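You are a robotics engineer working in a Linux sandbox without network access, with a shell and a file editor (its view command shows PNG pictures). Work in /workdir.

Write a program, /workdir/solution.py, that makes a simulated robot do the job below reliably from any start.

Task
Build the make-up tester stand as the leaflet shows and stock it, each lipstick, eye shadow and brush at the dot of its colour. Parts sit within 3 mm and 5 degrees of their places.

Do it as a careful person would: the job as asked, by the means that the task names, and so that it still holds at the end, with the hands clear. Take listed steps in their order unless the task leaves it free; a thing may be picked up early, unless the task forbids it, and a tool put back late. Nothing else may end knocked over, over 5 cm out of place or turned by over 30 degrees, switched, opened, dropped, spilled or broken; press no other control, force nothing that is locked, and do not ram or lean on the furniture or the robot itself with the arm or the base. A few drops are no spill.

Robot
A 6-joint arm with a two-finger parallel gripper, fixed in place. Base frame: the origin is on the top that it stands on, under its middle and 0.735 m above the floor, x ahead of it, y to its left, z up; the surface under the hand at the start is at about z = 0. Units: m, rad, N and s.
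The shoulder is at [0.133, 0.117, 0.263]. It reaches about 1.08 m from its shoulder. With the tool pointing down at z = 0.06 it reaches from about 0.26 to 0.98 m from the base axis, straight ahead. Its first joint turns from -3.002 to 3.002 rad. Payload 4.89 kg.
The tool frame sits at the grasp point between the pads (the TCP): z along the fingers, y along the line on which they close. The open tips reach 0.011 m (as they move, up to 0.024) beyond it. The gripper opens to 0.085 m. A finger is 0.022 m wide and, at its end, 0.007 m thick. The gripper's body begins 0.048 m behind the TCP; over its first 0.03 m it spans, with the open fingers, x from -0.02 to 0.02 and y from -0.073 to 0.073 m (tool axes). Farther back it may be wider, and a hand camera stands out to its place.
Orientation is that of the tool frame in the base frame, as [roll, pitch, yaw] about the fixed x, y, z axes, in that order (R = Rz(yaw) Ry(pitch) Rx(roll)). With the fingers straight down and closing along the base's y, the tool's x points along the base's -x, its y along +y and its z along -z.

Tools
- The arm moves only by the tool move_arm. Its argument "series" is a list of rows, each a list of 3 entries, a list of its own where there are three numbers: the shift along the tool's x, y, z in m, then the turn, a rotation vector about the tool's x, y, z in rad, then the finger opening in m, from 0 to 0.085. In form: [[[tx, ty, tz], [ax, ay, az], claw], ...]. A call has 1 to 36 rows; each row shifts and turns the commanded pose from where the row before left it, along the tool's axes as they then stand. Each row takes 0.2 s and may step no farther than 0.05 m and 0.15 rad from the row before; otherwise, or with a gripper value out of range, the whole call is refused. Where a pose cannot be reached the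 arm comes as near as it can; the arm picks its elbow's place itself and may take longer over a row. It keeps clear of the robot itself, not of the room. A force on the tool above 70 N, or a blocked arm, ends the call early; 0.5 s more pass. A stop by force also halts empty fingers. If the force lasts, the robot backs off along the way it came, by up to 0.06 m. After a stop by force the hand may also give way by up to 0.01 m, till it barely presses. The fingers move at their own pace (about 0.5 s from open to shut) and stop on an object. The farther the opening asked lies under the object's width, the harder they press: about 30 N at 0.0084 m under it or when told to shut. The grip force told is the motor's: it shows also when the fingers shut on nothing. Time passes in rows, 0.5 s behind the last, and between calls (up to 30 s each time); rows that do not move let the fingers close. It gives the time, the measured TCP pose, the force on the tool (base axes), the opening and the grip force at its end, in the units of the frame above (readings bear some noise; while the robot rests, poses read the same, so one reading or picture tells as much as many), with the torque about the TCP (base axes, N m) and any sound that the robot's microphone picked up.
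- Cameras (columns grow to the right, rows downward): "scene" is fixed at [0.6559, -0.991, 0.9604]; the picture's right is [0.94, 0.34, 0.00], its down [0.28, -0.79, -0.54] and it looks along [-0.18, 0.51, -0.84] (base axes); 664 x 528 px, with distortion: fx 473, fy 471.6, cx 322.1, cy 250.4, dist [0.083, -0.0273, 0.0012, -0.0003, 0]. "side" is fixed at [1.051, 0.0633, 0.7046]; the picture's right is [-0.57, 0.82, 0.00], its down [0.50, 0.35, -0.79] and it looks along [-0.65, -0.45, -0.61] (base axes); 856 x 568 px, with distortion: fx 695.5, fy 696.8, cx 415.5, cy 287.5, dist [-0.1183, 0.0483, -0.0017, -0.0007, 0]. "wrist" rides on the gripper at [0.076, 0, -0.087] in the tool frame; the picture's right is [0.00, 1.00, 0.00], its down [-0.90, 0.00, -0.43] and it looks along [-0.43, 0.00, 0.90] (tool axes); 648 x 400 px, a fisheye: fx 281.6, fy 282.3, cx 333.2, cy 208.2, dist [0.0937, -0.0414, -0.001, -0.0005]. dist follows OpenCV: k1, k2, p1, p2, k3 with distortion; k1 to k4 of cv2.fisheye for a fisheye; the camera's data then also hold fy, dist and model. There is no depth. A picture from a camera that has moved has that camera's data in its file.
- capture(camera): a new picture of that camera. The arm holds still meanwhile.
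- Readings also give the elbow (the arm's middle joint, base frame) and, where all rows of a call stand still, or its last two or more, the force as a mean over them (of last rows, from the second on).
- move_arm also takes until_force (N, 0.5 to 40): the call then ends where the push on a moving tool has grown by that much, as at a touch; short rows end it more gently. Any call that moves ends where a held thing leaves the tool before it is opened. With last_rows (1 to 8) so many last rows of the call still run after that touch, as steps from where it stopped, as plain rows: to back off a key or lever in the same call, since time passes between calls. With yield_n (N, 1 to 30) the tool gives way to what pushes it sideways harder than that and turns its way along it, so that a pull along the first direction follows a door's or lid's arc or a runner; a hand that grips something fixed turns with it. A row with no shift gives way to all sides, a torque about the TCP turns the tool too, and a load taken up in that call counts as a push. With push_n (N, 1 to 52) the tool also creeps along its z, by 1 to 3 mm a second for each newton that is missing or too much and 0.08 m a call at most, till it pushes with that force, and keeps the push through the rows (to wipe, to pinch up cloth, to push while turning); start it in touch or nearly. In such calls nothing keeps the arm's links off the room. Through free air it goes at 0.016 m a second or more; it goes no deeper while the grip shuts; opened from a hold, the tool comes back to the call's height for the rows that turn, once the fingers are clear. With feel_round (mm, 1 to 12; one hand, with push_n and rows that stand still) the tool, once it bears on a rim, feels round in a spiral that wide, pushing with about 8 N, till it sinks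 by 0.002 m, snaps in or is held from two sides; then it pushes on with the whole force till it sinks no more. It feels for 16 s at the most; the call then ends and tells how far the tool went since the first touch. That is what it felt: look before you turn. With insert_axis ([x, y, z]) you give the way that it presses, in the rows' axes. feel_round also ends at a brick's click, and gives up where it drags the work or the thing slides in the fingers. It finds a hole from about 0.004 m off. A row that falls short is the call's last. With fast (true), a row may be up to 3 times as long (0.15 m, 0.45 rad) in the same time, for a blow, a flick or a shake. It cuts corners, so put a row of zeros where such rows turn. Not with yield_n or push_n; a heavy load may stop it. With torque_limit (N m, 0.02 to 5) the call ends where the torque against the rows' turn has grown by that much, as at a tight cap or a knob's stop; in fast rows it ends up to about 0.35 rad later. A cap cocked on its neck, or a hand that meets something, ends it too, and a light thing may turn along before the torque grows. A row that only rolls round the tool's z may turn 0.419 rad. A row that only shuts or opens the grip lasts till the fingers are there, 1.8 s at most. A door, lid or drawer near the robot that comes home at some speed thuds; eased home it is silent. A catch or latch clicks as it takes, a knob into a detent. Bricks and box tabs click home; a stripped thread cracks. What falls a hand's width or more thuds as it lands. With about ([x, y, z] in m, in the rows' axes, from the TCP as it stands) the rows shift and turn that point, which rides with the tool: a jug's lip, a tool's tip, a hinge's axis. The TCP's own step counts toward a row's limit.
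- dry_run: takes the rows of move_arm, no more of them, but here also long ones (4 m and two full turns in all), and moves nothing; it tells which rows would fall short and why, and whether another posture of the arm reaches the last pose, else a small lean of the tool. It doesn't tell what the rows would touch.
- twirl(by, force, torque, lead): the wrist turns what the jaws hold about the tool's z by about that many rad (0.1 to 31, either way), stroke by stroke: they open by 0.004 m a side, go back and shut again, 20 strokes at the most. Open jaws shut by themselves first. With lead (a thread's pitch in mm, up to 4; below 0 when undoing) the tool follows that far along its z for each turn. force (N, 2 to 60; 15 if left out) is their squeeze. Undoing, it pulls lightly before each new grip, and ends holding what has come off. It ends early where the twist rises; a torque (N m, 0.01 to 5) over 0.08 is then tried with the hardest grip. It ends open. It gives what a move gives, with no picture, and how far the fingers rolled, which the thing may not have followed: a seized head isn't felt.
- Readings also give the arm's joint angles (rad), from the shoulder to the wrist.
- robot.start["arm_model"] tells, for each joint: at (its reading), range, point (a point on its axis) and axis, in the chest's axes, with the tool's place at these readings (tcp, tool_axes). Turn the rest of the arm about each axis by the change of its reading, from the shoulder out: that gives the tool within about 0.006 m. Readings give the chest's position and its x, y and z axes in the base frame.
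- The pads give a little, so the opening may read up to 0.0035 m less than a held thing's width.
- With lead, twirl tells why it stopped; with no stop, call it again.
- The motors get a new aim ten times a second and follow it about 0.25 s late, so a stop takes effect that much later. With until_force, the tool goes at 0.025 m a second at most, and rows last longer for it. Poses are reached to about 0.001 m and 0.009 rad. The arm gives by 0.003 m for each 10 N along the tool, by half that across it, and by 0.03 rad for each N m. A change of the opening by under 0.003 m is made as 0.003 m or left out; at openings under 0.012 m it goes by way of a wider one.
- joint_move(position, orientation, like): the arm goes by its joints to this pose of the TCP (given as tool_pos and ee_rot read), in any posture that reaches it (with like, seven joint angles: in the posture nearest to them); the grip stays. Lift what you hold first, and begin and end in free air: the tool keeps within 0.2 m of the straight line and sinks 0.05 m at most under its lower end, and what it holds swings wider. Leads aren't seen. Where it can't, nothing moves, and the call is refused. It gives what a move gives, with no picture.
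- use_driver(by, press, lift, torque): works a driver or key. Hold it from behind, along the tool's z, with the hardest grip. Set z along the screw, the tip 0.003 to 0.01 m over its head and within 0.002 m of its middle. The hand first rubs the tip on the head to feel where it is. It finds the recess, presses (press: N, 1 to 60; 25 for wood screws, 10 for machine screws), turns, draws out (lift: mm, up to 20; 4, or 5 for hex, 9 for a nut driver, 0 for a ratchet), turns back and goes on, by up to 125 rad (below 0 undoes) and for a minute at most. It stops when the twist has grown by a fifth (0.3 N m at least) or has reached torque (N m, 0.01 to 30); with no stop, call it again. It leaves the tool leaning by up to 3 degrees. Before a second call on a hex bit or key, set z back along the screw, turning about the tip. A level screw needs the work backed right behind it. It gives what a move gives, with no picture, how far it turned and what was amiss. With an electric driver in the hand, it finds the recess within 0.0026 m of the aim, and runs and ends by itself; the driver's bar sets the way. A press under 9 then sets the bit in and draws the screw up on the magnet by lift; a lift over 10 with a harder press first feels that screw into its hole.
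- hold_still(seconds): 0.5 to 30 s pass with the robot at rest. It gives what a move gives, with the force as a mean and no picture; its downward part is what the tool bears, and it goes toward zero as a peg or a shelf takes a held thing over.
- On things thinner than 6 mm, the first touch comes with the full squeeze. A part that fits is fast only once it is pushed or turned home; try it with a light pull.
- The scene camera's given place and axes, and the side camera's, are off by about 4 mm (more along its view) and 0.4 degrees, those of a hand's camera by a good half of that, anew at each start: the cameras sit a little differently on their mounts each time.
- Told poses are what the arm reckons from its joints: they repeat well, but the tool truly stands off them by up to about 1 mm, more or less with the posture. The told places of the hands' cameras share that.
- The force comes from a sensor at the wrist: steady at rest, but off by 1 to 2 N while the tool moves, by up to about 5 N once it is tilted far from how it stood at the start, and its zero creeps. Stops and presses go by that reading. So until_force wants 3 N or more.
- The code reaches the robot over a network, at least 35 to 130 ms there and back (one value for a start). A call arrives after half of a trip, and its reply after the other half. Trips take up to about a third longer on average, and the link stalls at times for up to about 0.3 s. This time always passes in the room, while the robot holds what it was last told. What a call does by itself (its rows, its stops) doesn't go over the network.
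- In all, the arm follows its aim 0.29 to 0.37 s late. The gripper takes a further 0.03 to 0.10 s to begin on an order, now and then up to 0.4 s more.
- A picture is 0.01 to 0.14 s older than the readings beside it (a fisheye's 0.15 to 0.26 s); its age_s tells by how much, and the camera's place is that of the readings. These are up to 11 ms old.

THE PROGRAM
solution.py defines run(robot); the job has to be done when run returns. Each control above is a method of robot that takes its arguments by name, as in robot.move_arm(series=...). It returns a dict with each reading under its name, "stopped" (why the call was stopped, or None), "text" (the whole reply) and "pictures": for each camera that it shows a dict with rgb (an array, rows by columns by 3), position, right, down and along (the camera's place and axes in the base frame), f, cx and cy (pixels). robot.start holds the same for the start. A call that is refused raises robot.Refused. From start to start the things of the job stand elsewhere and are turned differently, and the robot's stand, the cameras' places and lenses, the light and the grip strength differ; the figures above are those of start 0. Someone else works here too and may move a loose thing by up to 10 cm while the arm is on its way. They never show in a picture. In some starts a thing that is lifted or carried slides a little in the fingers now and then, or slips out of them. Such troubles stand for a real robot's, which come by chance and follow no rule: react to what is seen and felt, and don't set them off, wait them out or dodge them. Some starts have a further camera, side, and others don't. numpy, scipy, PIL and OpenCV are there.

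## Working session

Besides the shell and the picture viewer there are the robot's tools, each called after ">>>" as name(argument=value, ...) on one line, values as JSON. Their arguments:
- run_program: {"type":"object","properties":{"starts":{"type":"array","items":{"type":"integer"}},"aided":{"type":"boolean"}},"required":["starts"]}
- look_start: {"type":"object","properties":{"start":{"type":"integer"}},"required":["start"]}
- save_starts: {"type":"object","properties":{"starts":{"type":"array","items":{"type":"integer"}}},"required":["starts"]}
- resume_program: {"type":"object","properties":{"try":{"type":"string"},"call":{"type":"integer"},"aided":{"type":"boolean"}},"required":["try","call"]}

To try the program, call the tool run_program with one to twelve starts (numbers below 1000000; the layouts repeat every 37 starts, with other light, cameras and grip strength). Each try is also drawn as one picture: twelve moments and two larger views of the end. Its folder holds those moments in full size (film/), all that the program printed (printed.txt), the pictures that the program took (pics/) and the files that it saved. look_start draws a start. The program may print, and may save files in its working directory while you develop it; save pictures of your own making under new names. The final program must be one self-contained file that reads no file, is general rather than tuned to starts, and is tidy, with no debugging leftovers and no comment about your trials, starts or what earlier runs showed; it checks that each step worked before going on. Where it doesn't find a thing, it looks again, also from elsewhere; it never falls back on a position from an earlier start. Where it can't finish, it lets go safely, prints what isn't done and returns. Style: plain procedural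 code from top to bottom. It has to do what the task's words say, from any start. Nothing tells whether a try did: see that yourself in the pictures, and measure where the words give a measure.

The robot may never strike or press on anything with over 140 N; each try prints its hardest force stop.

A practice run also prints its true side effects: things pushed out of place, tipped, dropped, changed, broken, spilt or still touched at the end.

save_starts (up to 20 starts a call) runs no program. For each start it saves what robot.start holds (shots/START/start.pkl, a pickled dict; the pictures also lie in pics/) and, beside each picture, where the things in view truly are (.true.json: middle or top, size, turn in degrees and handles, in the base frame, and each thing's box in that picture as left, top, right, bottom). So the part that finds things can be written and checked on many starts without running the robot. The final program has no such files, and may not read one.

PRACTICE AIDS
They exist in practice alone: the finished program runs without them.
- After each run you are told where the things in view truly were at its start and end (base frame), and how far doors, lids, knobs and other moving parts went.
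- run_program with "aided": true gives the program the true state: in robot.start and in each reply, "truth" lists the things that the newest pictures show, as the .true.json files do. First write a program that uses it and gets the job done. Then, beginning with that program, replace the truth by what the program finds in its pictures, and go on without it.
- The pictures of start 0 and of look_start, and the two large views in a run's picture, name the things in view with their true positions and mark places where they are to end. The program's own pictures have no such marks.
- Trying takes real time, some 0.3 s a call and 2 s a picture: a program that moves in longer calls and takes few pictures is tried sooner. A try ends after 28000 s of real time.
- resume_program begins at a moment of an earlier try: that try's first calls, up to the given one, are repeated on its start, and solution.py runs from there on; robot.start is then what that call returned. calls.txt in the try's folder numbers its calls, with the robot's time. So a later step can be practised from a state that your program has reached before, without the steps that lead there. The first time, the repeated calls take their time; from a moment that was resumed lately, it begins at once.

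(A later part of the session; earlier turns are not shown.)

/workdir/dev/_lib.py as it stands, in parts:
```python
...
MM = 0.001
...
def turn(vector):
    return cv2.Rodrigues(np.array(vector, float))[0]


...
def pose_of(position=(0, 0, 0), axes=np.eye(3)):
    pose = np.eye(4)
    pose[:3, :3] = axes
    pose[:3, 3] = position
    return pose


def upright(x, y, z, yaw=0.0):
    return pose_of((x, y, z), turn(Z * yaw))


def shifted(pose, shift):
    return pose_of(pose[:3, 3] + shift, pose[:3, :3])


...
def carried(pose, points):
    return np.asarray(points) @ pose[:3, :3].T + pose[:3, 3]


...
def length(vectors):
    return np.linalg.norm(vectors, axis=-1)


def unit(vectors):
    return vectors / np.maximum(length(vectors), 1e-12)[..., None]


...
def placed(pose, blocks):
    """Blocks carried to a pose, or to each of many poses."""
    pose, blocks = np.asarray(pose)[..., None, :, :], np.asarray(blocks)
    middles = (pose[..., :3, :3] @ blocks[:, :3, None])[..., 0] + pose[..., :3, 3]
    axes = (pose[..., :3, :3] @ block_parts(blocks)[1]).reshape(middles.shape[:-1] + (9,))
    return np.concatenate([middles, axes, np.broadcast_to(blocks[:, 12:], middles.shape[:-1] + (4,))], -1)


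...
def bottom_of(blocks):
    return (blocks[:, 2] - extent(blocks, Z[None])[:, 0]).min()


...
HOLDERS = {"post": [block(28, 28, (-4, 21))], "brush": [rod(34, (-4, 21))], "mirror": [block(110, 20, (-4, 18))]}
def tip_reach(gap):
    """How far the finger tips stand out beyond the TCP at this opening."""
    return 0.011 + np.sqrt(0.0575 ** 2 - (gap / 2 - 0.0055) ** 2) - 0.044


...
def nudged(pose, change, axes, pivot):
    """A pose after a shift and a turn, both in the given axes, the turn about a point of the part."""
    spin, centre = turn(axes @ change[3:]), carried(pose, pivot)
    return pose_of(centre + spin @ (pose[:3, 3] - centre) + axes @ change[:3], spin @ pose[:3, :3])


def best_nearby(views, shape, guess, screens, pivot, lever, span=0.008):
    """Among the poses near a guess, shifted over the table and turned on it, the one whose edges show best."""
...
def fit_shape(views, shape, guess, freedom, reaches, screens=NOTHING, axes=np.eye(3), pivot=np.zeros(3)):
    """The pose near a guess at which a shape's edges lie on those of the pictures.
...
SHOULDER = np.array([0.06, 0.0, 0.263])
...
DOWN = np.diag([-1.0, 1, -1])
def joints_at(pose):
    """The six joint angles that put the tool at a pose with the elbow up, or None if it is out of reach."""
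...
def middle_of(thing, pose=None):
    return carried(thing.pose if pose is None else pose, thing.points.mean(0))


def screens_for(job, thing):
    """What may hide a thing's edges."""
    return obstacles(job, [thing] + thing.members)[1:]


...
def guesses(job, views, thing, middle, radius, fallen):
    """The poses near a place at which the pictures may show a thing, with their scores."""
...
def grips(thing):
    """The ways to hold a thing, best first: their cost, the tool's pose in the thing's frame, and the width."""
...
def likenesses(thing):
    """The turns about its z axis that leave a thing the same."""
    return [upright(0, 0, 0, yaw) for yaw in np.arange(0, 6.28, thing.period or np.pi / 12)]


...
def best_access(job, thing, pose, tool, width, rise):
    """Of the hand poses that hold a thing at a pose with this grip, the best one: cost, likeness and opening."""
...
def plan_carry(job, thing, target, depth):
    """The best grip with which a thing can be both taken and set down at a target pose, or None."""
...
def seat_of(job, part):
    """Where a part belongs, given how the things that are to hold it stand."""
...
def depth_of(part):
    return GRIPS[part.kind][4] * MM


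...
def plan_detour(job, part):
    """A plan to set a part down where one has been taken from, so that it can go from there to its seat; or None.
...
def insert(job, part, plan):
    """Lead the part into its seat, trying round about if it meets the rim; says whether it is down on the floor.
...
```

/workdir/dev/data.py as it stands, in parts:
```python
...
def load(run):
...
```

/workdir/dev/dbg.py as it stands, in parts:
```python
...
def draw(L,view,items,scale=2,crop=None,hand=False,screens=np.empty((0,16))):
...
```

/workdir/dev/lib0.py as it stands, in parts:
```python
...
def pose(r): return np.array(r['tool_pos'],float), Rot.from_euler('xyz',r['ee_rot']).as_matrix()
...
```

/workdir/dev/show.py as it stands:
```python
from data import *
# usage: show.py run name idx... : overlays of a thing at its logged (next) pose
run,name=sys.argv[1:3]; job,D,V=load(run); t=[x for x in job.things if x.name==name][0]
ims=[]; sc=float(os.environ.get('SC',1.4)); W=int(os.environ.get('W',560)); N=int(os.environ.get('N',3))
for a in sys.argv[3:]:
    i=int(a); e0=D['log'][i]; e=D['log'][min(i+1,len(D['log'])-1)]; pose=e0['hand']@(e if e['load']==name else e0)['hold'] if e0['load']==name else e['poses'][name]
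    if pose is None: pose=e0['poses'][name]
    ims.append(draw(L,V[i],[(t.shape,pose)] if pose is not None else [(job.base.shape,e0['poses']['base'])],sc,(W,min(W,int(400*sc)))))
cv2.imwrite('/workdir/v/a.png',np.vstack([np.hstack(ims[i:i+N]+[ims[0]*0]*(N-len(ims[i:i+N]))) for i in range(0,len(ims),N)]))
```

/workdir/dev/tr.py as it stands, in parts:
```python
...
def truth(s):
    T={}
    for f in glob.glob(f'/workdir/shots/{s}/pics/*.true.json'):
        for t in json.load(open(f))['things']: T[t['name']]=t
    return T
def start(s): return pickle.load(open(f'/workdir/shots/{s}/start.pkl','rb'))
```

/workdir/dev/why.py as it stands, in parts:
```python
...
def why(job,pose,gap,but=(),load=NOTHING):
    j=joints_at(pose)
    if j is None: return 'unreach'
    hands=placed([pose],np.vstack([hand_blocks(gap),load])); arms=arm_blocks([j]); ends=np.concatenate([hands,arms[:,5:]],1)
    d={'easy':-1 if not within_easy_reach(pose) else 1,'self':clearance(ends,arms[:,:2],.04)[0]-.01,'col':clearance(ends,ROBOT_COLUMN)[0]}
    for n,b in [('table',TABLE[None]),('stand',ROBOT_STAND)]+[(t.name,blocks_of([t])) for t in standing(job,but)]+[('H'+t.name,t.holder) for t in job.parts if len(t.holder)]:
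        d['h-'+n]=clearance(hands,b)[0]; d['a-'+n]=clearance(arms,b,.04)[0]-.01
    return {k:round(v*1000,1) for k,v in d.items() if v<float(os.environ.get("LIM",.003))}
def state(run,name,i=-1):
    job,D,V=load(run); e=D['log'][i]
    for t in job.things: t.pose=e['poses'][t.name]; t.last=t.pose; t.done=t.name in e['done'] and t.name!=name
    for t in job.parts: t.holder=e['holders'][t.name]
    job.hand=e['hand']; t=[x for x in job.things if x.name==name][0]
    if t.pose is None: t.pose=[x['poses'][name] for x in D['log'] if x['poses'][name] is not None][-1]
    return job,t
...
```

```bash
cd /workdir/dev; cat > /tmp/q2.py <<'E'
import sys; sys.path.insert(0,'/workdir/dev')
from why import *
s=start(25); print([(j['range']) for j in s['arm_model']['joints']] if 'joints' in s['arm_model'] else s['arm_model'])
for k in range(37):
    T=truth(k); r=T['lipstick riser']; m=np.array(r.get('middle') or r.get('centre')); d=length(m[:2]-SHOULDER[:2])
    if d>.8: print(k,np.round(m,3),round(d,3),r.get('turn',r.get('yaw')))
job,t=state('026_start99','header',101); t.pose=upright(.3952,-.8585,.0046,np.radians(84)); w=.023
for tilt,x in((15,-50),(22.5,-70),(22.5,-65),(30,-85),(30,-75),(37.5,90),(30,90)):
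  for z in (14,25):
    axes=turn(Y*np.radians(tilt))@DOWN
    tool=pose_of(np.array((x*MM,0,z*MM))+axes[:,2]*(9*MM-tip_reach(w)),axes); h=t.pose@tool; j=joints_at(h)
    print(tilt,x,z,None if j is None else np.round(j,2),why(job,h,w+.006,[t]))
E
python3 /tmp/q2.py; cat hooks.py | head -50; grep -h SHORT ../runs/026*/notes.txt | cut -c1-260 | head
```

```text
{'at': [-1.96873, -0.03438, 0.0, 2.06612, 2.03174, 1.57115, -1.96838], 'range': [[-2.96706, 2.96706], [-1.65806, 1.95477], [0.0, 0.0], [0.03491, 2.86234], [-1.15192, 4.76475], [-2.96706, 2.96706], [-3.05433, 3.05433]], 'point': [[0.06, 0.0, 0.0], [0.1872, -0.0535, 0.0], [0.1872, -0.0535, 0.0], [0.0721, 0.0107, 0.4248], [-0.0639, -0.3129, 0.2504], [0.0531, -0.3621, 0.2504], [0.0144, -0.4543, 0.1504]], 'axis': [[0.0, 0.0, 1.0], [0.9219, -0.3875, 0.0], [0.0, 0.0, 0.0], [0.9219, -0.3875, 0.0], [-0.9219, 0.3875, 0.0], [0.3875, 0.9219, 0.0], [-0.0003, 0.0001, -1.0]], 'slides': [False, False, False, False, False, False, False], 'tcp': [0.0143, -0.4543, 0.0084], 'tool_axes': [[-1.0, 0.0003, 0.0003], [0.0003, 1.0, 0.0001], [-0.0003, 0.0001, -1.0]]}
0 [ 0.499 -0.805  0.018] 0.917 -94.0
1 [ 0.446 -0.755  0.018] 0.848 93.0
2 [ 0.471 -0.814  0.018] 0.912 82.0
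4 [ 0.47  -0.829  0.018] 0.925 -88.0
7 [ 0.45  -0.744  0.018] 0.84 90.0
8 [ 0.43  -0.818  0.018] 0.898 102.0
12 [ 0.478 -0.754  0.018] 0.862 98.0
14 [ 0.471 -0.78   0.018] 0.882 -96.0
16 [ 0.468 -0.746  0.018] 0.85 101.0
22 [ 0.468 -0.783  0.018] 0.883 76.0
23 [ 0.475 -0.778  0.018] 0.882 88.0
25 [ 0.455 -0.864  0.018] 0.95 84.0
26 [ 0.466 -0.752  0.018] 0.855 -92.0
32 [ 0.459 -0.727  0.018] 0.829 -90.0
35 [ 0.472 -0.803  0.018] 0.903 -89.0
15 -50 14 [-1.34  1.4   0.41  2.06  1.66 -2.82] {'easy': -1000, 'a-leaflet': np.float64(-1.4)}
15 -50 25 [-1.34  1.39  0.41  2.04  1.66 -2.82] {'easy': -1000, 'a-leaflet': np.float64(1.6)}
22.5 -70 14 [-1.33  1.4   0.47  2.24  1.7  -2.82] {'easy': -1000, 'a-leaflet': np.float64(0.8)}
22.5 -70 25 [-1.33  1.38  0.48  2.23  1.7  -2.82] {'easy': -1000}
22.5 -65 14 [-1.33  1.38  0.52  2.27  1.7  -2.82] {'easy': -1000}
22.5 -65 25 [-1.33  1.36  0.52  2.25  1.7  -2.82] {'easy': -1000}
30 -85 14 [-1.33  1.4   0.53  2.43  1.74 -2.84] {'easy': -1000, 'a-leaflet': np.float64(2.0)}
30 -85 25 [-1.33  1.39  0.54  2.42  1.74 -2.84] {'easy': -1000}
30 -75 14 [-1.32  1.37  0.61  2.48  1.74 -2.83] {'easy': -1000, 'h-eye brush': np.float64(1.7)}
30 -75 25 [-1.32  1.35  0.62  2.46  1.74 -2.83] {'easy': -1000, 'h-eye brush': np.float64(2.7)}
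37.5 90 14 [-1.23  1.06  1.4   3.07  1.84 -2.78] {'a-leaflet': np.float64(1.8), 'a-pink lipstick': np.float64(-6.7), 'a-orange lipstick': np.float64(-14.9), 'a-red lipstick': np.float64(-10.8), 'h-blush brush': np.float64(0.2)}
37.5 90 25 [-1.23  1.04  1.41  3.05  1.84 -2.78] {'a-pink lipstick': np.float64(0.9), 'a-orange lipstick': np.float64(-7.2), 'a-red lipstick': np.float64(-0.2), 'h-blush brush': np.float64(0.2)}
30 90 14 [-1.24  1.03  1.35  2.87  1.78 -2.76] {'h-blush brush': np.float64(-2.9)}
30 90 25 [-1.24  1.01  1.36  2.86  1.78 -2.76] {'h-blush brush': np.float64(-2.8)}


import pickle, time as _time
LOG = []
def _r(x):
    if isinstance(x, np.ndarray): return np.round(x, 4).tolist()
    if isinstance(x, (float, np.floating)): return round(float(x), 4)
    return x
JOB = [None]
NOTES = open('notes.txt', 'w')
def note(*a):
    print(f"{JOB[0].reading['t']:6.1f}" if JOB[0] else '', *[_r(x) for x in a], file=NOTES, flush=True)
_snapshot, _start_job, _move = snapshot, start_job, move
def snapshot(job):
    v = _snapshot(job); import sys
    LOG.append(dict(tag=sys._getframe(1).f_code.co_name + '<' + sys._getframe(2).f_code.co_name, hand=job.hand, gap=job.reading["finger_gap"], place=v.told[:3, 3], held=v.load, drift=TRUTH[1] and np.round(np.array(apart(job.hand, hand_pose(TRUTH[1]))) * (1000, 57.3), 2), t=job.reading['t'], load=job.load and job.load.name, hold=job.hold,
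                    poses={t.name: t.pose for t in job.things}, done=[t.name for t in job.parts if t.done], holders={t.name: t.holder for t in job.parts}))
    v.number = len(LOG) - 1; LOG[-1]['truth'] = T = TRUTH[0]
    if T and job.load is not None:
        t = [x for x in (T.values() if isinstance(T, dict) else T) if isinstance(x, dict) and x.get('name') in (job.load.name, 'lipstick ' + job.load.name)] or ([T[n] for n in (job.load.name, 'lipstick ' + job.load.name) if n in T] if isinstance(T, dict) else [])
        if t: note('TRUE-hold', (np.array(t[0]['centre']) - carried(job.hand @ job.hold, (job.load.points.min(0) + job.load.points.max(0)) / 2)) * 1000 @ np.array([unit(np.cross(job.hand[:3, 1], Z)), job.hand[:3, 1], Z]).T, {k: v for k, v in t[0].items() if k in ('tilt', 'lean', 'up', 'tilt_deg')})
    return v
TRUTH = [None, None]
class Spy:
    def __init__(s, r): s.r = r
    def __getattr__(s, k): return getattr(s.r, k)
    def capture(s, **k):
        x = s.r.capture(**k); TRUTH[0] = x.get('truth'); TRUTH[1] = x if 'tool_pos' in x else None; return x
def start_job(robot):
    robot = Spy(robot)
    JOB[0] = _start_job(robot); return JOB[0]
def move(job, poses=(), *a, **k):
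    stop = _move(job, poses, *a, **k)
    if stop and 'until_force' not in k and 'push_n' not in k: note('STOPPED', stop)
    elif len(poses) and not stop and 'push_n' not in k and apart(job.hand, poses[-1])[0] > 0.003: note('SHORT', apart(job.hand, poses[-1]), job.reading['joint angles'], job.reading['text'][:200].replace('\n', ' '))
    return stop
def save():
    job = JOB[0]
    pickle.dump(dict(log=LOG, mount=job.mount, poses={t.name: t.pose for t in job.things}), open('log.pkl', 'wb'))
  89.1 SHORT (np.float64(0.003880586000828573), np.float64(0.005364251108784045)) [-1.133, 1.281, 0.0, 0.401, 1.677, 1.573, 0.48] t: 89.1 tool_pos: [0.561, -0.7542, 0.0978] ee_rot: [-3.138, -0.004, 1.529] wrist_force: [-0.8, 0.1, 0.1] mean force: [-0.65, 0.16,
  46.6 SHORT (np.float64(0.0030229909661736248), np.float64(0.0020511576905678985)) [-0.517, 0.216, 0.0, 1.981, 2.197, 1.569, 1.054] t: 46.6 tool_pos: [0.5687, -0.1341, 0.2059] ee_rot: [-3.142, -0.002, 1.571] wrist_force: [0.6, 0.6, -0.1] mean force: [0.22, 0.
 126.9 SHORT (np.float64(0.003715935916818227), np.float64(0.007669285484779794)) [-1.244, 0.37, 0.0, 2.124, 2.494, 1.58, 1.244] t: 126.9 tool_pos: [0.3426, -0.4217, 0.1049] ee_rot: [-3.14, 0.007, 0.653] wrist_force: [-0.1, 0.5, 0.4] mean force: [0.11, 0.13, -
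 189.2 SHORT (np.float64(0.0031432052068161983), np.float64(0.004099172920971045)) [-0.572, 0.386, 0.0, 2.03, 2.419, 1.573, 2.409] t: 189.2 tool_pos: [0.5706, -0.1703, 0.122] ee_rot: [3.138, -0.001, 0.161] wrist_force: [0.0, -0.1, 0.0] mean force: [0.03, 0.03,
 212.7 SHORT (np.float64(0.0035490577508944295), np.float64(0.0038316034918431897)) [0.374, 0.721, 0.0, 1.372, 2.094, 1.569, 0.372] t: 212.7 tool_pos: [0.6819, 0.388, 0.1448] ee_rot: [3.138, 0.0, -3.14] wrist_force: [-0.1, 0.1, 0.8] mean force: [0.3, 0.2, 0.33
 558.4 SHORT (np.float64(0.004474178698954322), np.float64(0.009843729405664822)) [-1.522, 0.922, 0.0, 0.822, 1.754, 1.574, 0.075] t: 558.4 tool_pos: [0.2329, -0.8201, 0.2124] ee_rot: [-3.14, 0.01, 1.543] wrist_force: [0.4, 0.4, 0.2] mean force: [0.16, -0.13, 
  96.3 SHORT (np.float64(0.004630044455708619), np.float64(0.005899458694130507)) [-1.381, 1.134, 0.0, 0.579, 1.958, 1.646, 0.293] t: 96.3 tool_pos: [0.3494, -0.8898, 0.1759] ee_rot: [3.142, 0.255, 1.459] wrist_force: [0.0, -0.1, -0.3] mean force: [-0.03, 0.08
 666.2 SHORT (np.float64(0.003087485342229814), np.float64(0.0027122570275701055)) [-0.838, 0.487, 0.0, 1.735, 2.056, 2.073, 1.902] t: 666.2 tool_pos: [0.457, -0.4153, 0.1757] ee_rot: [-3.142, 0.527, 0.443] wrist_force: [-1.6, -0.4, -0.8] mean force: [-1.28, -
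```

```bash
cd /workdir/dev; cat ../src/f_find.py | sed -n 1,260p
```

```text
# ------------------------------------------------------------------ finding things by their colours

def tones(colours):
    """Redness, blueness and brightness on a logarithmic scale."""
    red, green, blue = np.moveaxis(np.log(np.asarray(colours, np.float32) + 25), -1, 0)
    return np.stack([red - green, blue - (red + green) / 2, (red + green + blue) / 3], -1)


def colour_match(seen, colour):
    """How well tones agree with a colour, from 0 to 1. Glare and shade make it paler or darker, seldom another hue."""
    wanted = tones(colour)
    strength = length(wanted[:2])
    way = wanted[:2] / max(strength, 1e-6)
    off = seen - wanted
    paler, other, darker = off[..., :2] @ way, off[..., :2] @ (way[1], -way[0]), off[..., 2]
    grain = 0.05 + 5 / np.exp(wanted[2])
    return np.exp(-0.5 * ((paler / (grain + 0.3 * strength)) ** 2 + (other / (grain + 0.1 * strength)) ** 2
                          + (darker / (0.7 - 0.12 * (wanted[2] - 1.5))) ** 2)).astype(np.float32)


def colour_map(view, look):
    """How well each pixel has a colour, less how well its wide surroundings have it too."""
    key, size = (look.colour, look.width), (int(5 * look.width * view.focal[0] / max(view.pose[2, 3], 0.15)) | 1,) * 2
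    if key not in view.maps and look.colour is DARK_LINE:
        light = view.tones[..., 2]
        view.maps[key] = np.clip((cv2.blur(light, size) - cv2.erode(light, np.ones((3, 3)))) / 0.3, 0, 1)
    elif key not in view.maps:
        match = colour_match(view.tones, look.colour)
        view.maps[key] = match - cv2.blur(match, size) if look.width < 0.1 else 0.5 * match
    return view.maps[key]


def colour_score(views, looks, poses):
    """The mean colour match of a thing's spots at each of many poses."""
    total, count = 0, 0
    for look in looks:
        points = np.einsum("nij,pj->npi", poses[:, :3, :3], look.points) + poses[:, None, :3, 3]
        for view in views:
            pixels = project(view, points)
            seen = sample(view.clear, pixels)
            total, count = total + (sample(colour_map(view, look), pixels) * seen).sum(1), count + seen.sum(1)
    return total / (count + 0.15 * sum(len(look.points) for look in looks))


def laid_out(places, rest, anchor):
    """Poses of a resting thing from rows of x, y, z and yaw; x and y are those of its anchor point."""
    poses = np.tile(np.eye(4), (len(places), 1, 1))
    poses[:, :3, :3] = Rotation.from_rotvec(places[:, 3:] * Z).as_matrix()
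    poses[:, :3, 3] = places[:, :3]
    return poses @ shifted(rest, -carried(rest, anchor) * (1, 1, 0))


def spread_best(scores, places, spacing, count):
    """The indices of the best scores, no two of them at nearly the same place."""
    chosen, scores = [], scores.copy()
    while len(chosen) < count and scores.max() > 0:
        chosen.append(scores.argmax())
        scores[length(places - places[chosen[-1]]) < spacing] = 0
    return np.array(chosen, int)


def candidates(views, thing, rest, middle, radius, screens, decks=NOTHING, count=4):
    """The likeliest poses of a thing at rest near a place, on the table or on a deck, with their colour scores."""
    found, step = [], max(0.003, thing.looks[0].width / (5 if thing.period else 8))
    span = np.arange(-radius, radius, step)
    grid = np.stack(np.meshgrid(span + middle[0], span + middle[1], [0.002], [0.0]), -1).reshape(-1, 4)
    for deck in decks:
        grid[length(nearest_in(deck, grid[:, :3]) - grid[:, :3]) < 1e-6, 2] = deck[2] + deck[14]
    lever = np.ptp(thing.points @ rest[:3, :3].T, axis=0)[:2].max() / 2
    period = thing.period if rest[2, 2] > 0.5 else 2 * np.pi
    yaws = np.arange(0, period, max(0.05, step / lever)) if period else np.zeros(1)
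    for look in thing.looks[:4] if thing.seat is None else thing.looks[:1]:
        anchor = look.points[0]
        points = grid[:, :3] + Z * carried(rest, anchor)[2]
        pixels = [project(view, points) for view in views]
        seen = [sample(view.clear, p) for view, p in zip(views, pixels)]
        shown = [sample(colour_map(view, look), p) if period else colour_match(sample(view.tones, p), look.colour)
                 for view, p in zip(views, pixels)]
        scores = (np.array(shown) * seen).sum(0) / (sum(seen) + 0.3)
        good = np.flatnonzero(scores > 0.08)
        good = good[sum(in_sight(view, points[good], screens) * 1 for view in views) >= len(views) / 2]
        if not len(good):
            continue
        if period:
            good = good[spread_best(scores[good], grid[good], 2 * step, 12 if thing.seat is None else 90)]
        places = (grid[good, None] + yaws[:, None] * (0, 0, 0, 1)).reshape(-1, 4)
        poses = laid_out(places, rest, anchor)
        for place in places[spread_best(colour_score(views, thing.looks, poses), poses[:, :3, 3], 0.015, count)]:
            steps = np.stack(np.meshgrid(*[[0, -1, 1]] * 2, [0], [0, -1, 1] if period else [0]), -1).reshape(-1, 4)
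            for size in (2, 2, 1, 1, 1, 0.5, 0.5, 0.25):
                tried = place + steps * size * step / (1, 1, 1, lever)
                scores = colour_score(views, thing.looks, laid_out(tried, rest, anchor))
                place = tried[scores.argmax()]
            found.append((scores.max(), laid_out(place[None], rest, anchor)[0]))
    if not found:
        return []
    scores, poses = map(np.array, zip(*found))
    return [(scores[i], poses[i]) for i in spread_best(scores, poses[:, :3, 3], 0.012, count)]


def painted(thing):
    return [look for look in thing.looks if look.colour is not DARK_LINE]


def tones_shown(views, thing, pose, screens):
    """For each of a thing's colours, the tones of those of its spots that are in sight at a pose."""
    shown = []
    for look in painted(thing):
        points, found = carried(pose, look.points), [np.empty((0, 3))]
        for view in views:
            seen = in_sight(view, points, screens)
            for own in placed(pose, thing.shape.opaque):
                seen &= (length(nearest_in(own, points) - points) < 1e-4) | ~hidden_by(own, points, view.pose[:3, 3])
            found.append(sample(view.tones, project(view, points[seen])))
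        shown.append(np.vstack(found))
    return shown


def guises(thing, pose):
    """A thing as it may look at a pose. On a fallen part the lamps may shine so that its colours are paler."""
    if is_upright(pose) or not thing.lost:
        return [thing]
    looks = [spots(tuple(255 - 255 * (1 - np.array(look.colour) / 255) ** 1.8), look.width / MM, look.points / MM)
             for look in painted(thing)]
    return [thing, SimpleNamespace(**{**vars(thing), "looks": looks})]


def colour_proof(views, thing, pose, screens):
    """How well the worst of a thing's colours shows at a pose."""
    shown = tones_shown(views, thing, pose, screens)
    return max(min([(colour_match(seen, look.colour).sum() + 0.5) / (len(seen) + 0.5)
                    for seen, look in zip(shown, painted(guise))], default=0.3) for guise in guises(thing, pose))


def plate_candidates(views, thing, middle, radius, count=20):
    """The likeliest poses of an upright plate with no colour of its own: where all views agree on its upper edge."""
    (long, _, high), step = np.ptp(thing.points, axis=0), 0.0012
    span = np.arange(-radius, radius, step)
    grid = np.stack(np.meshgrid(span + middle[0], span + middle[1], [high + 0.003]), -1)[:, :, 0]
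    slopes = []
    for view in views:
        pixels = project(view, grid)
        slopes.append((slopes_of(cv2.GaussianBlur(sample(view.image, pixels), (0, 0), 0.8)),
                       cv2.erode(sample(view.clear, pixels), np.ones((7, 7)))))
    best, yaws, half = np.zeros(grid.shape[:2]), np.zeros(grid.shape[:2]), int(long / step / 2)
    for yaw in np.arange(0, np.pi, 0.025):
        c, s = np.cos(yaw), np.sin(yaw)
        factors = np.float32(squares(np.array([-s, c])) - 4 * squares(np.array([c, s])))
        edges = [cv2.dilate(np.sqrt(np.clip(m @ factors / 16, 0, 1)), np.ones((3, 3))) * seen + 0.7 * (1 - seen)
                 for m, seen in slopes]
        agreed = np.prod(edges, 0) * (sum(seen for _, seen in slopes) > 1.5)
        ruler, end = np.zeros((2 * half + 1,) * 2, np.float32), np.int32(np.round([c * half, s * half]))
        cv2.line(ruler, half - end, half + end, 1)
        score = cv2.filter2D(agreed, -1, ruler / ruler.sum(), borderType=cv2.BORDER_CONSTANT)
        yaws[score > best], best = yaw, np.maximum(best, score)
    best, yaws, grid = best.ravel(), yaws.ravel(), grid.reshape(-1, 3)
    return [(best[i], upright(*grid[i, :2], 0.003, yaws[i])) for i in spread_best(best, grid, 0.01, count)]
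```

```bash
cd /workdir/dev; SC=3 W=520 python3 show.py 026_start99 "bronzer brush" 142 143 144 145 146 147; cat ../src/d_camera.py
```

```text
# ------------------------------------------------------------------ pictures

def evened(colours):
    """Colours on a scale on which the grain is about the same in the dark and in the light."""
    return 16 * np.sqrt(colours + 8)


def slopes_of(image):
    """For each pixel, the products of the colours' slopes along its row and its column."""
    across, down = (cv2.Sobel(evened(image), -1, i, 1 - i, scale=1 / 8) for i in (1, 0))
    return np.stack([(across ** 2).sum(2), (across * down).sum(2), (down ** 2).sum(2)], 2)


def squares(ways):
    """The factors that turn the products of slopes into the squared slope along a direction."""
    return np.stack([ways[..., 0] ** 2, 2 * ways[..., 0] * ways[..., 1], ways[..., 1] ** 2], -1)


def make_view(picture, mount=np.eye(4), hand=NOTHING, load=NOTHING):
    """A picture with its camera, and the blocks of the hand and its load that stand before it.

    The mount is the hand camera's measured offset from its told place.
    """
    told = pose_of(picture["position"], np.array([picture["right"], picture["down"], picture["along"]]).T)
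    image = cv2.GaussianBlur(np.asarray(picture["rgb"], np.float32), (0, 0), 0.6)
    view = SimpleNamespace(image=image, tones=tones(image), slopes=slopes_of(image), maps={},
                           told=told, pose=told @ mount, hand=hand, load=load,
                           focal=np.array([picture["f"], picture.get("fy", picture["f"])]),
                           middle=np.array([picture["cx"], picture["cy"]]),
                           dist=np.array(picture.get("dist", np.zeros(5)), float),
                           fisheye=picture.get("model") == "fisheye", clear=np.zeros(image.shape[:2], np.float32))
    view.clear[2:-2, 2:-2] = 1
    for b in np.vstack([hand, load]):
        pixels = project(view, block_points([b], 0.01))
        pixels = pixels[pixels[:, 0] > -999]
        if len(pixels) > 2:
            cv2.fillConvexPoly(view.clear, cv2.convexHull(np.int32(pixels)), 0)
    return view


def project(view, points):
    """Pixels of points; those outside the lens's field come out far off the picture."""
    x, y, z = np.moveaxis((points - view.pose[:3, 3]) @ view.pose[:3, :3], -1, 0)
    k, radius = view.dist, np.maximum(np.hypot(x, y), 1e-12)
    angle = np.arctan2(radius, z)
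    if view.fisheye:
        a = angle ** 2
        scale = angle * (1 + a * (k[0] + a * (k[1] + a * (k[2] + a * k[3])))) / radius
        flat = np.stack([x * scale, y * scale], -1)
    else:
        x, y = x / np.maximum(z, 1e-6), y / np.maximum(z, 1e-6)
        a = np.minimum(x * x + y * y, 4)
        scale = 1 + a * (k[0] + a * (k[1] + a * k[4]))
        flat = np.stack([x * scale + 2 * k[2] * x * y + k[3] * (a + 2 * x * x),
                         y * scale + 2 * k[3] * x * y + k[2] * (a + 2 * y * y)], -1)
    return np.where(angle[..., None] < (1.04 if view.fisheye else 0.8), flat * view.focal + view.middle, -1000.0)


def sample(image, pixels):
    flat = pixels.reshape(-1, 2).astype(np.float32)
    padded = np.vstack([flat, np.zeros((1024 - len(flat) % 1024, 2), np.float32)]).reshape(-1, 1024, 2)
    values = cv2.remap(image, padded, None, cv2.INTER_LINEAR, borderMode=cv2.BORDER_REPLICATE)
    return values.reshape((-1,) + image.shape[2:])[:len(flat)].reshape(pixels.shape[:-1] + image.shape[2:])


def in_picture(view, pixels, border=3):
    high, wide = view.image.shape[:2]
    return ((pixels > border) & (pixels < (wide - 1 - border, high - 1 - border))).all(-1)


def in_sight(view, points, screens):
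    """Which points the view shows, with the hand, its load and some blocks in the way."""
    screens = np.vstack([screens, view.hand, view.load])
    return in_picture(view, project(view, points)) & ~hidden_by(screens, points, view.pose[:3, 3], 0.0008)


# ------------------------------------------------------------------ fitting a shape to the edges in pictures

def outline(shape, eye):
    """The shape's edge points and their directions that face an eye given in its own frame."""
    places, ways = shape.edges[:, :3], shape.edges[:, 3:6]
    sight = unit(eye - places)
    facing = np.maximum((sight * shape.edges[:, 6:9]).sum(1), (sight * shape.edges[:, 9:]).sum(1)) > 0.06
    places, ways = [places[facing]], [ways[facing]]
    distance, bearing = np.hypot(eye[0], eye[1]), np.arctan2(eye[1], eye[0])
    for stretch in shape.profile:
        for (z0, r0), (z1, r1) in zip(stretch, stretch[1:]):
            count = max(1, int(np.hypot(z1 - z0, r1 - r0) / 1.5))
            share = (np.arange(count) + 0.5) / count
            z, r = (z0 + share * (z1 - z0)) * MM, (r0 + share * (r1 - r0)) * MM
            graze = (r + (r1 - r0) / (z1 - z0) * (eye[2] - z)) / max(distance, 1e-6)
            z, r, graze = (v[np.abs(graze) < 0.98] for v in (z, r, graze))
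            for side in (-1, 1):
                a = bearing + side * np.arccos(graze)
                places.append(np.stack([r * np.cos(a), r * np.sin(a), z], 1))
                normal = np.stack([np.cos(a), np.sin(a), 0 * a - (r1 - r0) / (z1 - z0)], 1)
                ways.append(unit(np.cross(normal, eye - places[-1])))
    for height, radius, half in shape.balls:
        stretch = np.array([radius, radius, half])
        towards = (eye - Z * height) / stretch
        first = unit(np.cross(towards, (0.01, 0.001, 1)))
        axes, near = np.array([first, np.cross(unit(towards), first), Z]), 1 / (towards @ towards)
        ring = circle(28) @ axes * np.sqrt(max(0, 1 - near)) + towards * near
        places.append(ring[ring[:, 2] > -0.3] * stretch + Z * height)
        ways.append(unit(np.cross(towards, ring[ring[:, 2] > -0.3]) * stretch))
    places, ways = np.vstack(places), np.vstack(ways)
    free = ~hidden_by(shape.opaque, places + unit(eye - places) * 0.002, eye, -0.0012)
    return places[free], ways[free]


def edge_points(view, shape, pose, screens, most=10 ** 4):
    """For each edge point in sight: its place, its pixel, and the edge's direction and normal in the picture."""
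    places, ways = outline(shape, carried(inverse(pose), view.pose[:3, 3]))
    places, ways = (values[::len(places) // most + 1] for values in (places, ways))
    seen = in_sight(view, carried(pose, places), screens)
    places, ways = places[seen], ways[seen]
    pixels = project(view, carried(pose, places))
    along = unit(project(view, carried(pose, places + ways * 1e-4)) - pixels)
    return places, pixels, along, along[:, ::-1] * (1, -1)


def contrast_along(profiles):
    contrast = length(profiles[:, 3:] - profiles[:, :-3])
    return (contrast[:, 1:] + contrast[:, :-1]) / 2


def match_edges(view, shape, pose, screens, reach):
    """The picture's edge that lies next to each edge point of the shape, with a weight."""
    places, pixels, along, normals = edge_points(view, shape, pose, screens)
    steps = np.arange(-2 * reach - 3, 2 * reach + 4) / 2
    across = pixels[:, None] + steps[:, None] * normals[:, None]
    colours = sum(sample(view.image, across + s * along[:, None]) for s in (-0.8, 0, 0.8)) / 3
    contrast, steps, rows = contrast_along(evened(colours)), steps[3:-3], np.arange(len(places))
    peaks = contrast[:, 1:-1] * (contrast[:, 1:-1] >= contrast[:, :-2]) * (contrast[:, 1:-1] > contrast[:, 2:])
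    best = (np.minimum(peaks, 40 + 0.2 * peaks) * np.exp(-0.5 * (steps / (0.7 * reach)) ** 2)).argmax(1)
    weights = np.clip((peaks[rows, best] - 4) / 16, 0, 1)
    # On the evened scale an edge seems shifted towards its dark side, so its place is taken on a steeper scale.
    contrast = contrast_along((colours + 8) ** 1.5)
    best = (contrast[:, 1:-1] * (np.abs(steps - steps[best, None]) < 0.6)).argmax(1)
    left, middle, right = (contrast[rows, best + i] for i in range(3))
    offset = steps[best] + np.clip(0.25 * (right - left) / np.maximum(2 * middle - left - right, 1e-6), -0.4, 0.4)
    return SimpleNamespace(view=view, places=places, normals=normals, weights=weights,
                           pixels=pixels + normals * offset[:, None])


def edge_errors(match, pose):
    return ((project(match.view, carried(pose, match.places)) - match.pixels) * match.normals).sum(1)


def nudged(pose, change, axes, pivot):
    """A pose after a shift and a turn, both in the given axes, the turn about a point of the part."""
    spin, centre = turn(axes @ change[3:]), carried(pose, pivot)
    return pose_of(centre + spin @ (pose[:3, 3] - centre) + axes @ change[:3], spin @ pose[:3, :3])


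def best_nearby(views, shape, guess, screens, pivot, lever, span=0.008):
    """Among the poses near a guess, shifted over the table and turned on it, the one whose edges show best."""
    ticks = np.linspace(-span, span, 15)
    turns = np.unique(np.clip(ticks[::2], -0.15 * lever, 0.15 * lever))
    changes = np.stack(np.meshgrid(ticks, ticks, turns), -1).reshape(-1, 3)
    votes, count = np.zeros(len(changes)), 20
    for view in views:
        places, pixels, along, normals = edge_points(view, shape, guess, screens, 120)
        points = carried(guess, places)
        ways = X, Y, np.cross(Z, points - carried(guess, pivot)) / max(lever, 1e-6)
        slopes = np.array([(project(view, points + way * 1e-4) - pixels) / 1e-4 for way in ways])
        shown = sample(view.slopes, pixels + np.tensordot(changes, slopes, 1))
        energy = np.einsum("cpk,pk->cp", shown, np.float32(squares(normals) - 0.5 * squares(along)))
        contrast = 1.5 * np.sqrt(np.maximum(energy, 0))
        votes, count = votes + np.minimum(contrast, 25 + 0.15 * contrast).sum(1), count + len(places)
    dx, dy, turned = changes[(votes * (1 - 0.02 * length(changes) / span)).argmax()]
    return votes.max() / count, nudged(guess, np.array([dx, dy, 0, 0, 0, turned / max(lever, 1e-6)]), np.eye(3), pivot)


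def fit_shape(views, shape, guess, freedom, reaches, screens=NOTHING, axes=np.eye(3), pivot=np.zeros(3)):
    """The pose near a guess at which a shape's edges lie on those of the pictures.

    The freedom says how far the pose may be off in each of its six ways; the reaches, how many pixels away an edge
    is looked for in each round. The result holds the pose, the count of the edge points that found their edge,
    their share of those in sight, and their share of all (the support).
    """
    freedom, change = np.array(freedom, float), np.zeros(6)
    for reach in reaches:
        matches = [match_edges(v, shape, nudged(guess, change * freedom, axes, pivot), screens, reach) for v in views]
        weights = np.concatenate([[]] + [m.weights for m in matches])
        if len(weights) < 8:
            return SimpleNamespace(pose=guess, count=0.0, share=0.0, support=0.0)

        def errors(c):
            pose = nudged(guess, c * freedom, axes, pivot)
            return np.concatenate([edge_errors(m, pose) for m in matches])

        slopes = np.stack([(errors(change + 1e-3 * e) - errors(change)) / 1e-3 for e in np.eye(6)], 1)
        for _ in range(4):
            error = errors(change)
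            trust = weights / (1 + (error / (0.22 * reach)) ** 2) ** 2
            stiffness = slopes.T @ (slopes * trust[:, None]) + np.eye(6)
            change = change - np.linalg.solve(stiffness, slopes.T @ (trust * error) + change)
    found = (np.abs(errors(change)) < 0.8) * np.minimum(1, 2 * weights)
    pose = nudged(guess, change * freedom, axes, pivot)
    whole = sum(len(outline(shape, carried(inverse(pose), view.pose[:3, 3]))[0]) for view in views)
    return SimpleNamespace(pose=pose, count=found.sum(), share=found.mean(), support=found.sum() / whole)
```

```bash
cd /workdir; grep -H DROP runs/0{1[5-9],2}*/notes.txt | sed 's/runs.//; s/.notes.txt:/ /' | cut -c1-90; cd dev; cat > /tmp/q3.py <<'E'
import sys; sys.path.insert(0,'/workdir/dev')
from why import *
job,D,V=load('026_start99'); job,t=state('026_start99','bronzer brush',144); job.mount=D['mount']; t.lost=True; t.pose=None
views=[V[i] for i in (142,143,144)]
g=guesses(job,views,t,np.array([.42,-.727,0]),.24,True); screens=screens_for(job,t); pivot=t.points.mean(0)
best=None
for sc,guess in g[:3]:
    print('guess',round(sc,2),np.round(middle_of(t,guess),3))
    across=unit(np.cross(Z,guess[:3,2])); along=np.cross(across,Z); rows=[]
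    for pitch in np.arange(-3,4)*.12:
        for slide in (0,-.014,.014):
            p=nudged(guess,np.r_[along*slide,across*pitch],np.eye(3),pivot); p=shifted(p,Z*(bottom_of(placed(guess,t.shape.blocks))-bottom_of(placed(p,t.shape.blocks))))
            v,p=best_nearby(views,t.shape,p,screens,pivot,.067)
            f=fit_shape(views,t.shape,p,[.008,.008,.003,.04,.04,.08],(4,3,2,2),screens,pivot=pivot)
            rows.append((v,pitch,slide,f.share,f.count,f.pose[2,2],*middle_of(t,f.pose)))
            if best is None or f.count>best.count: best=f
    for r in sorted(rows)[::-1][:5]: print(np.round(r,3))
print(carried(best.pose,Z*.067))
ims=[draw(L,v,[(t.shape,best.pose)],3,(520,520)) for v in views]; cv2.imwrite('/workdir/v/a.png',np.hstack(ims)); pickle.dump(best.pose,open('/tmp/bp.pkl','wb'))
E
python3 /tmp/q3.py
```

```text
017_start59  360.3 DROP blue eye shadow [0.4888, -0.1583, 0.0976]
018_start61  295.0 DROP red lipstick [0.5607, 0.0373, 0.0955]
018_start62  738.7 DROP header [0.3919, -0.8346, 0.1263]
018_start62  788.8 DROP header [0.4304, -0.8166, 0.1165]
018_start67  713.4 DROP right post [0.439, -0.0997, 0.0954]
018_start69  671.9 DROP header [0.4023, -0.7434, 0.1096]
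019_start61  216.7 DROP pink lipstick [0.6176, 0.225, 0.126]
020_start74  624.2 DROP mirror [0.3025, -0.5703, 0.2033]
020_start79  473.4 DROP yellow eye shadow [0.6223, -0.4007, 0.0998]
020_start80  142.6 DROP riser [0.3779, -0.2671, 0.0958]
020_start80  191.6 DROP riser [0.4051, -0.2435, 0.0951]
021_start87  123.6 DROP riser [0.4291, -0.3831, 0.0562]
021_start87  330.8 DROP pink lipstick [0.446, -0.4291, 0.0955]
026_start93  412.8 DROP blue eye shadow [0.8409, 0.1785, 0.0966]
026_start99 1184.6 DROP bronzer brush [0.4244, -0.7232, 0.2019]Traceback (most recent call last):
  File "/tmp/q3.py", line 18, in <module>
    print(carried(best.pose,Z*.067))
                  ^^^^^^^^^
AttributeError: 'NoneType' object has no attribute 'pose'
```

View /workdir/v/a.png

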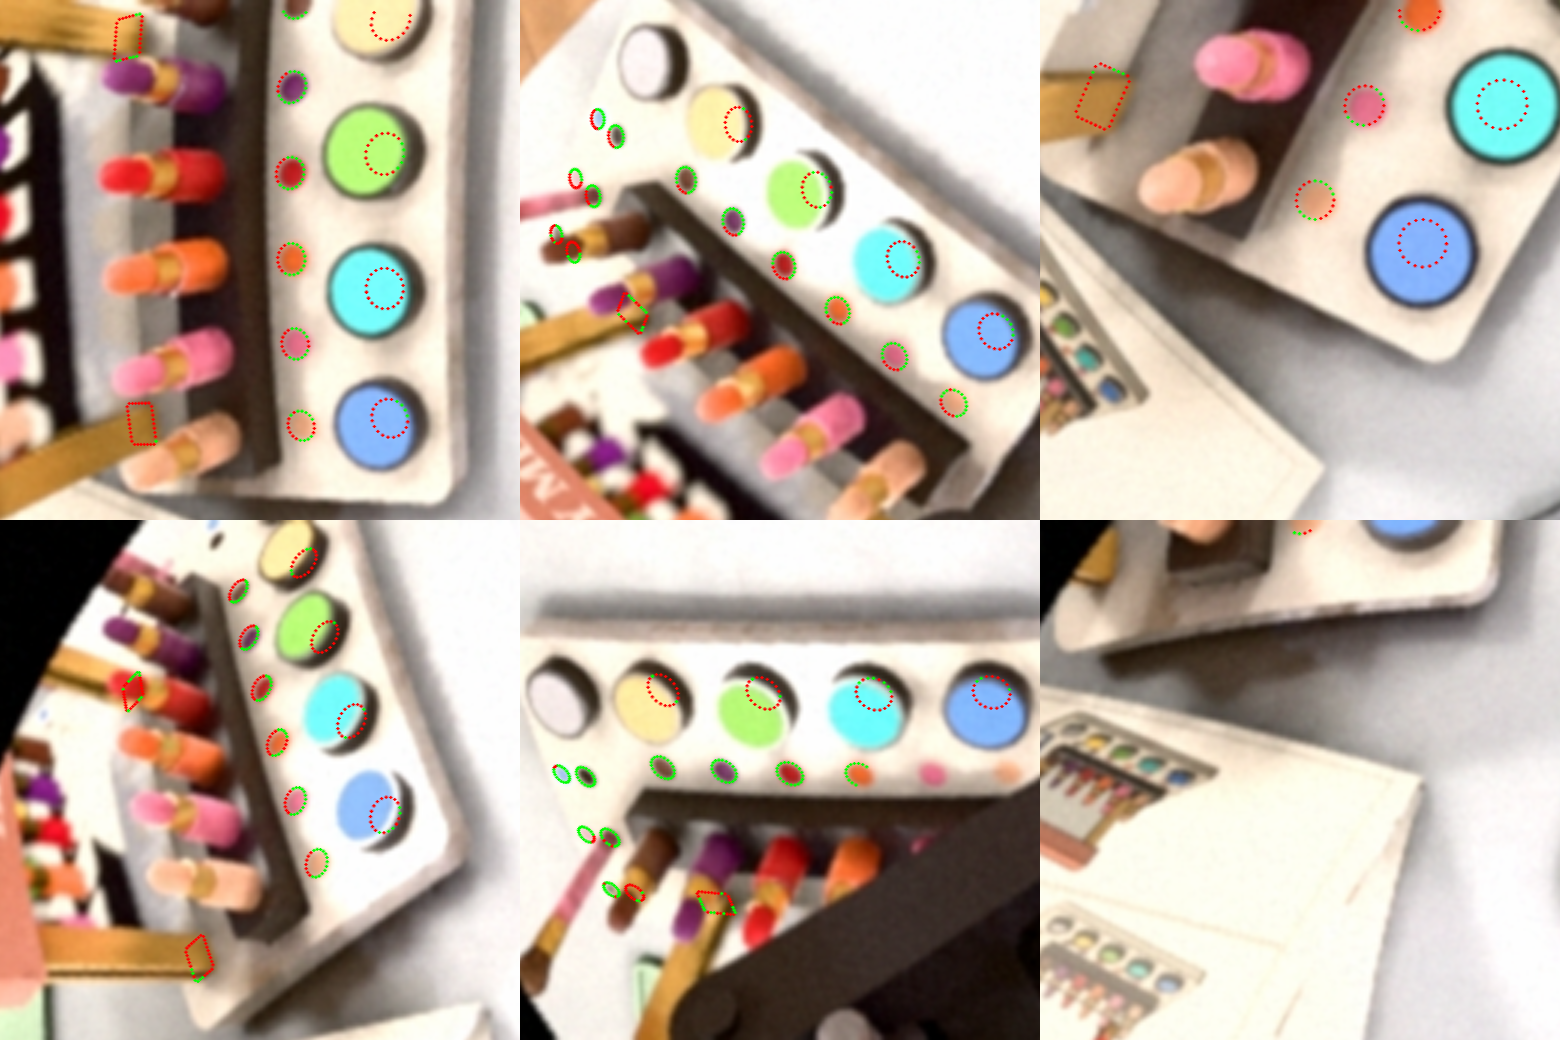

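```bash
cd /workdir/dev; sed -i "s/.24,True); screens/.24,False); g=[x for x in g if not is_upright(x[1])]; screens/" /tmp/q3.py; python3 /tmp/q3.py
```

```text
guess 0.59 [ 0.292 -0.822  0.014]
[ 2.31490e+01 -2.40000e-01  0.00000e+00  6.48000e-01  2.32712e+02
  2.00000e-01  2.91000e-01 -8.19000e-01  2.70000e-02]
[ 2.19900e+01  0.00000e+00  1.40000e-02  6.05000e-01  1.68094e+02
 -3.00000e-03  2.87000e-01 -8.26000e-01  1.50000e-02]
[ 2.17760e+01 -2.40000e-01 -1.40000e-02  6.46000e-01  2.31735e+02
  1.99000e-01  2.91000e-01 -8.19000e-01  2.70000e-02]
[ 2.12660e+01  0.00000e+00  0.00000e+00  5.77000e-01  1.77862e+02
 -7.00000e-03  2.91000e-01 -8.15000e-01  1.60000e-02]
[ 2.11050e+01 -1.20000e-01  1.40000e-02  6.05000e-01  1.99718e+02
  8.70000e-02  2.88000e-01 -8.24000e-01  2.10000e-02]
guess 0.51 [ 0.302 -0.806  0.014]
[ 2.33350e+01 -2.40000e-01  1.40000e-02  6.52000e-01  2.34728e+02
  2.00000e-01  2.91000e-01 -8.19000e-01  2.70000e-02]
[ 2.18280e+01 -3.60000e-01  1.40000e-02  4.65000e-01  1.59442e+02
  3.52000e-01  2.94000e-01 -8.11000e-01  3.80000e-02]
[ 2.09260e+01  0.00000e+00  1.40000e-02  5.86000e-01  1.72867e+02
  4.00000e-03  2.90000e-01 -8.20000e-01  1.50000e-02]
[ 2.04100e+01 -1.20000e-01  1.40000e-02  5.81000e-01  2.07356e+02
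  1.13000e-01  2.89000e-01 -8.21000e-01  2.30000e-02]
[ 2.01300e+01 -3.60000e-01  0.00000e+00  4.67000e-01  1.61095e+02
  3.53000e-01  2.94000e-01 -8.10000e-01  3.80000e-02]
guess 0.44 [ 0.33  -0.748  0.014]
[ 1.98910e+01  1.20000e-01 -1.40000e-02  5.69000e-01  2.19058e+02
 -1.34000e-01  3.27000e-01 -7.50000e-01  1.80000e-02]
[ 1.93070e+01  1.20000e-01  0.00000e+00  5.69000e-01  2.18346e+02
 -1.39000e-01  3.27000e-01 -7.50000e-01  1.80000e-02]
[ 1.89010e+01  0.00000e+00 -1.40000e-02  4.85000e-01  1.68464e+02
 -1.60000e-02  3.25000e-01 -7.50000e-01  1.40000e-02]
[ 1.82160e+01 -1.20000e-01 -1.40000e-02  5.17000e-01  1.52413e+02
  1.17000e-01  3.24000e-01 -7.57000e-01  1.80000e-02]
[ 1.80910e+01  0.00000e+00  0.00000e+00  4.48000e-01  1.70292e+02
  0.00000e+00  3.31000e-01 -7.38000e-01  1.50000e-02]
[ 0.30041739 -0.7988      0.02196785]
```

View /workdir/v/a.png

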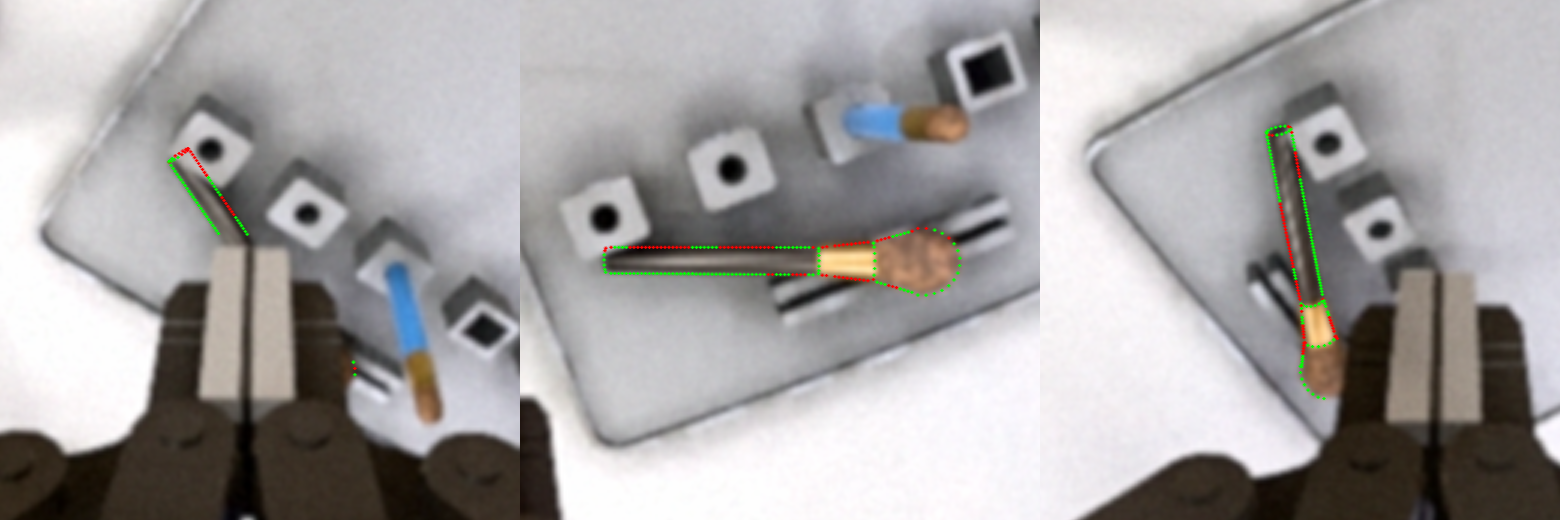

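```bash
cd /workdir/dev; cat > /tmp/q4.py <<'E'
import sys; sys.path.insert(0,'/workdir/dev')
from why import *
job,t=state('026_start99','bronzer brush',144); t.lost=True; t.pose=pickle.load(open('/tmp/bp.pkl','rb'))
job.vacated=[middle_of(p,[e['poses'][p.name] for e in load('026_start99')[1]['log'] if e['poses'][p.name] is not None][0]) for p in job.parts if p.kind not in HOLDERS]
for eye in (1,0):
  if not eye: e=[p for p in job.parts if p.name=='eye brush'][0]; e.done=True; e.pose=seat_of(job,e)
  t0=time.time(); p=plan_carry(job,t,seat_of(job,t),depth_of(t)); print('direct',p and p.cost,time.time()-t0)
  t0=time.time(); p=plan_detour(job,t); print('detour',p and (p.cost,np.round(p.target[:3,3],3)),time.time()-t0)
  ok=[]
  for cost,tool,w in grips(t):
    a=best_access(job,t,t.pose,tool,w,.028)
    if a: ok.append((round(np.degrees(np.arctan2(tool[0,2],-tool[2,2]))),round(tool[2,3]*1000),round(a[0],1)))
  print(ok)
for z in (20,30,44,55,66,76,86):
    best=None
    axes=turn(Y*np.radians(90))@DOWN
    for dep in (4,):
      tool=pose_of(np.array((0,0,z*MM))+axes[:,2]*(dep*MM-tip_reach(.0103)),axes)
      hs=[t.pose@l@tool for l in likenesses(t)]; h=min(hs,key=lambda h:h[2,2]); print(z,why(job,h,.0163,[t]))
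E
python3 /tmp/q4.py
```

```text
direct None 0.46700191497802734
detour None 23.167831659317017
[]
direct None 0.4487192630767822
detour None 22.21272563934326
[]
20 {'a-leaflet': np.float64(-24.2), 'h-Hblush brush': np.float64(-11.7)}
30 {'a-leaflet': np.float64(-27.2), 'h-Hblush brush': np.float64(-1.7), 'h-Hbronzer brush': np.float64(0.9)}
44 {'a-leaflet': np.float64(-31.4), 'h-Hmirror': np.float64(2.8), 'h-Hbronzer brush': np.float64(0.6)}
55 {'a-leaflet': np.float64(-33.3), 'h-Hmirror': np.float64(-5.2), 'h-Hbronzer brush': np.float64(0.6)}
66 {'a-leaflet': np.float64(-25.9), 'h-Hmirror': np.float64(-5.2), 'h-Hbronzer brush': np.float64(1.1)}
76 {'a-leaflet': np.float64(-19.1), 'h-Hmirror': np.float64(-3.8)}
86 {'a-leaflet': np.float64(-12.3), 'h-Hmirror': np.float64(-1.8)}
```

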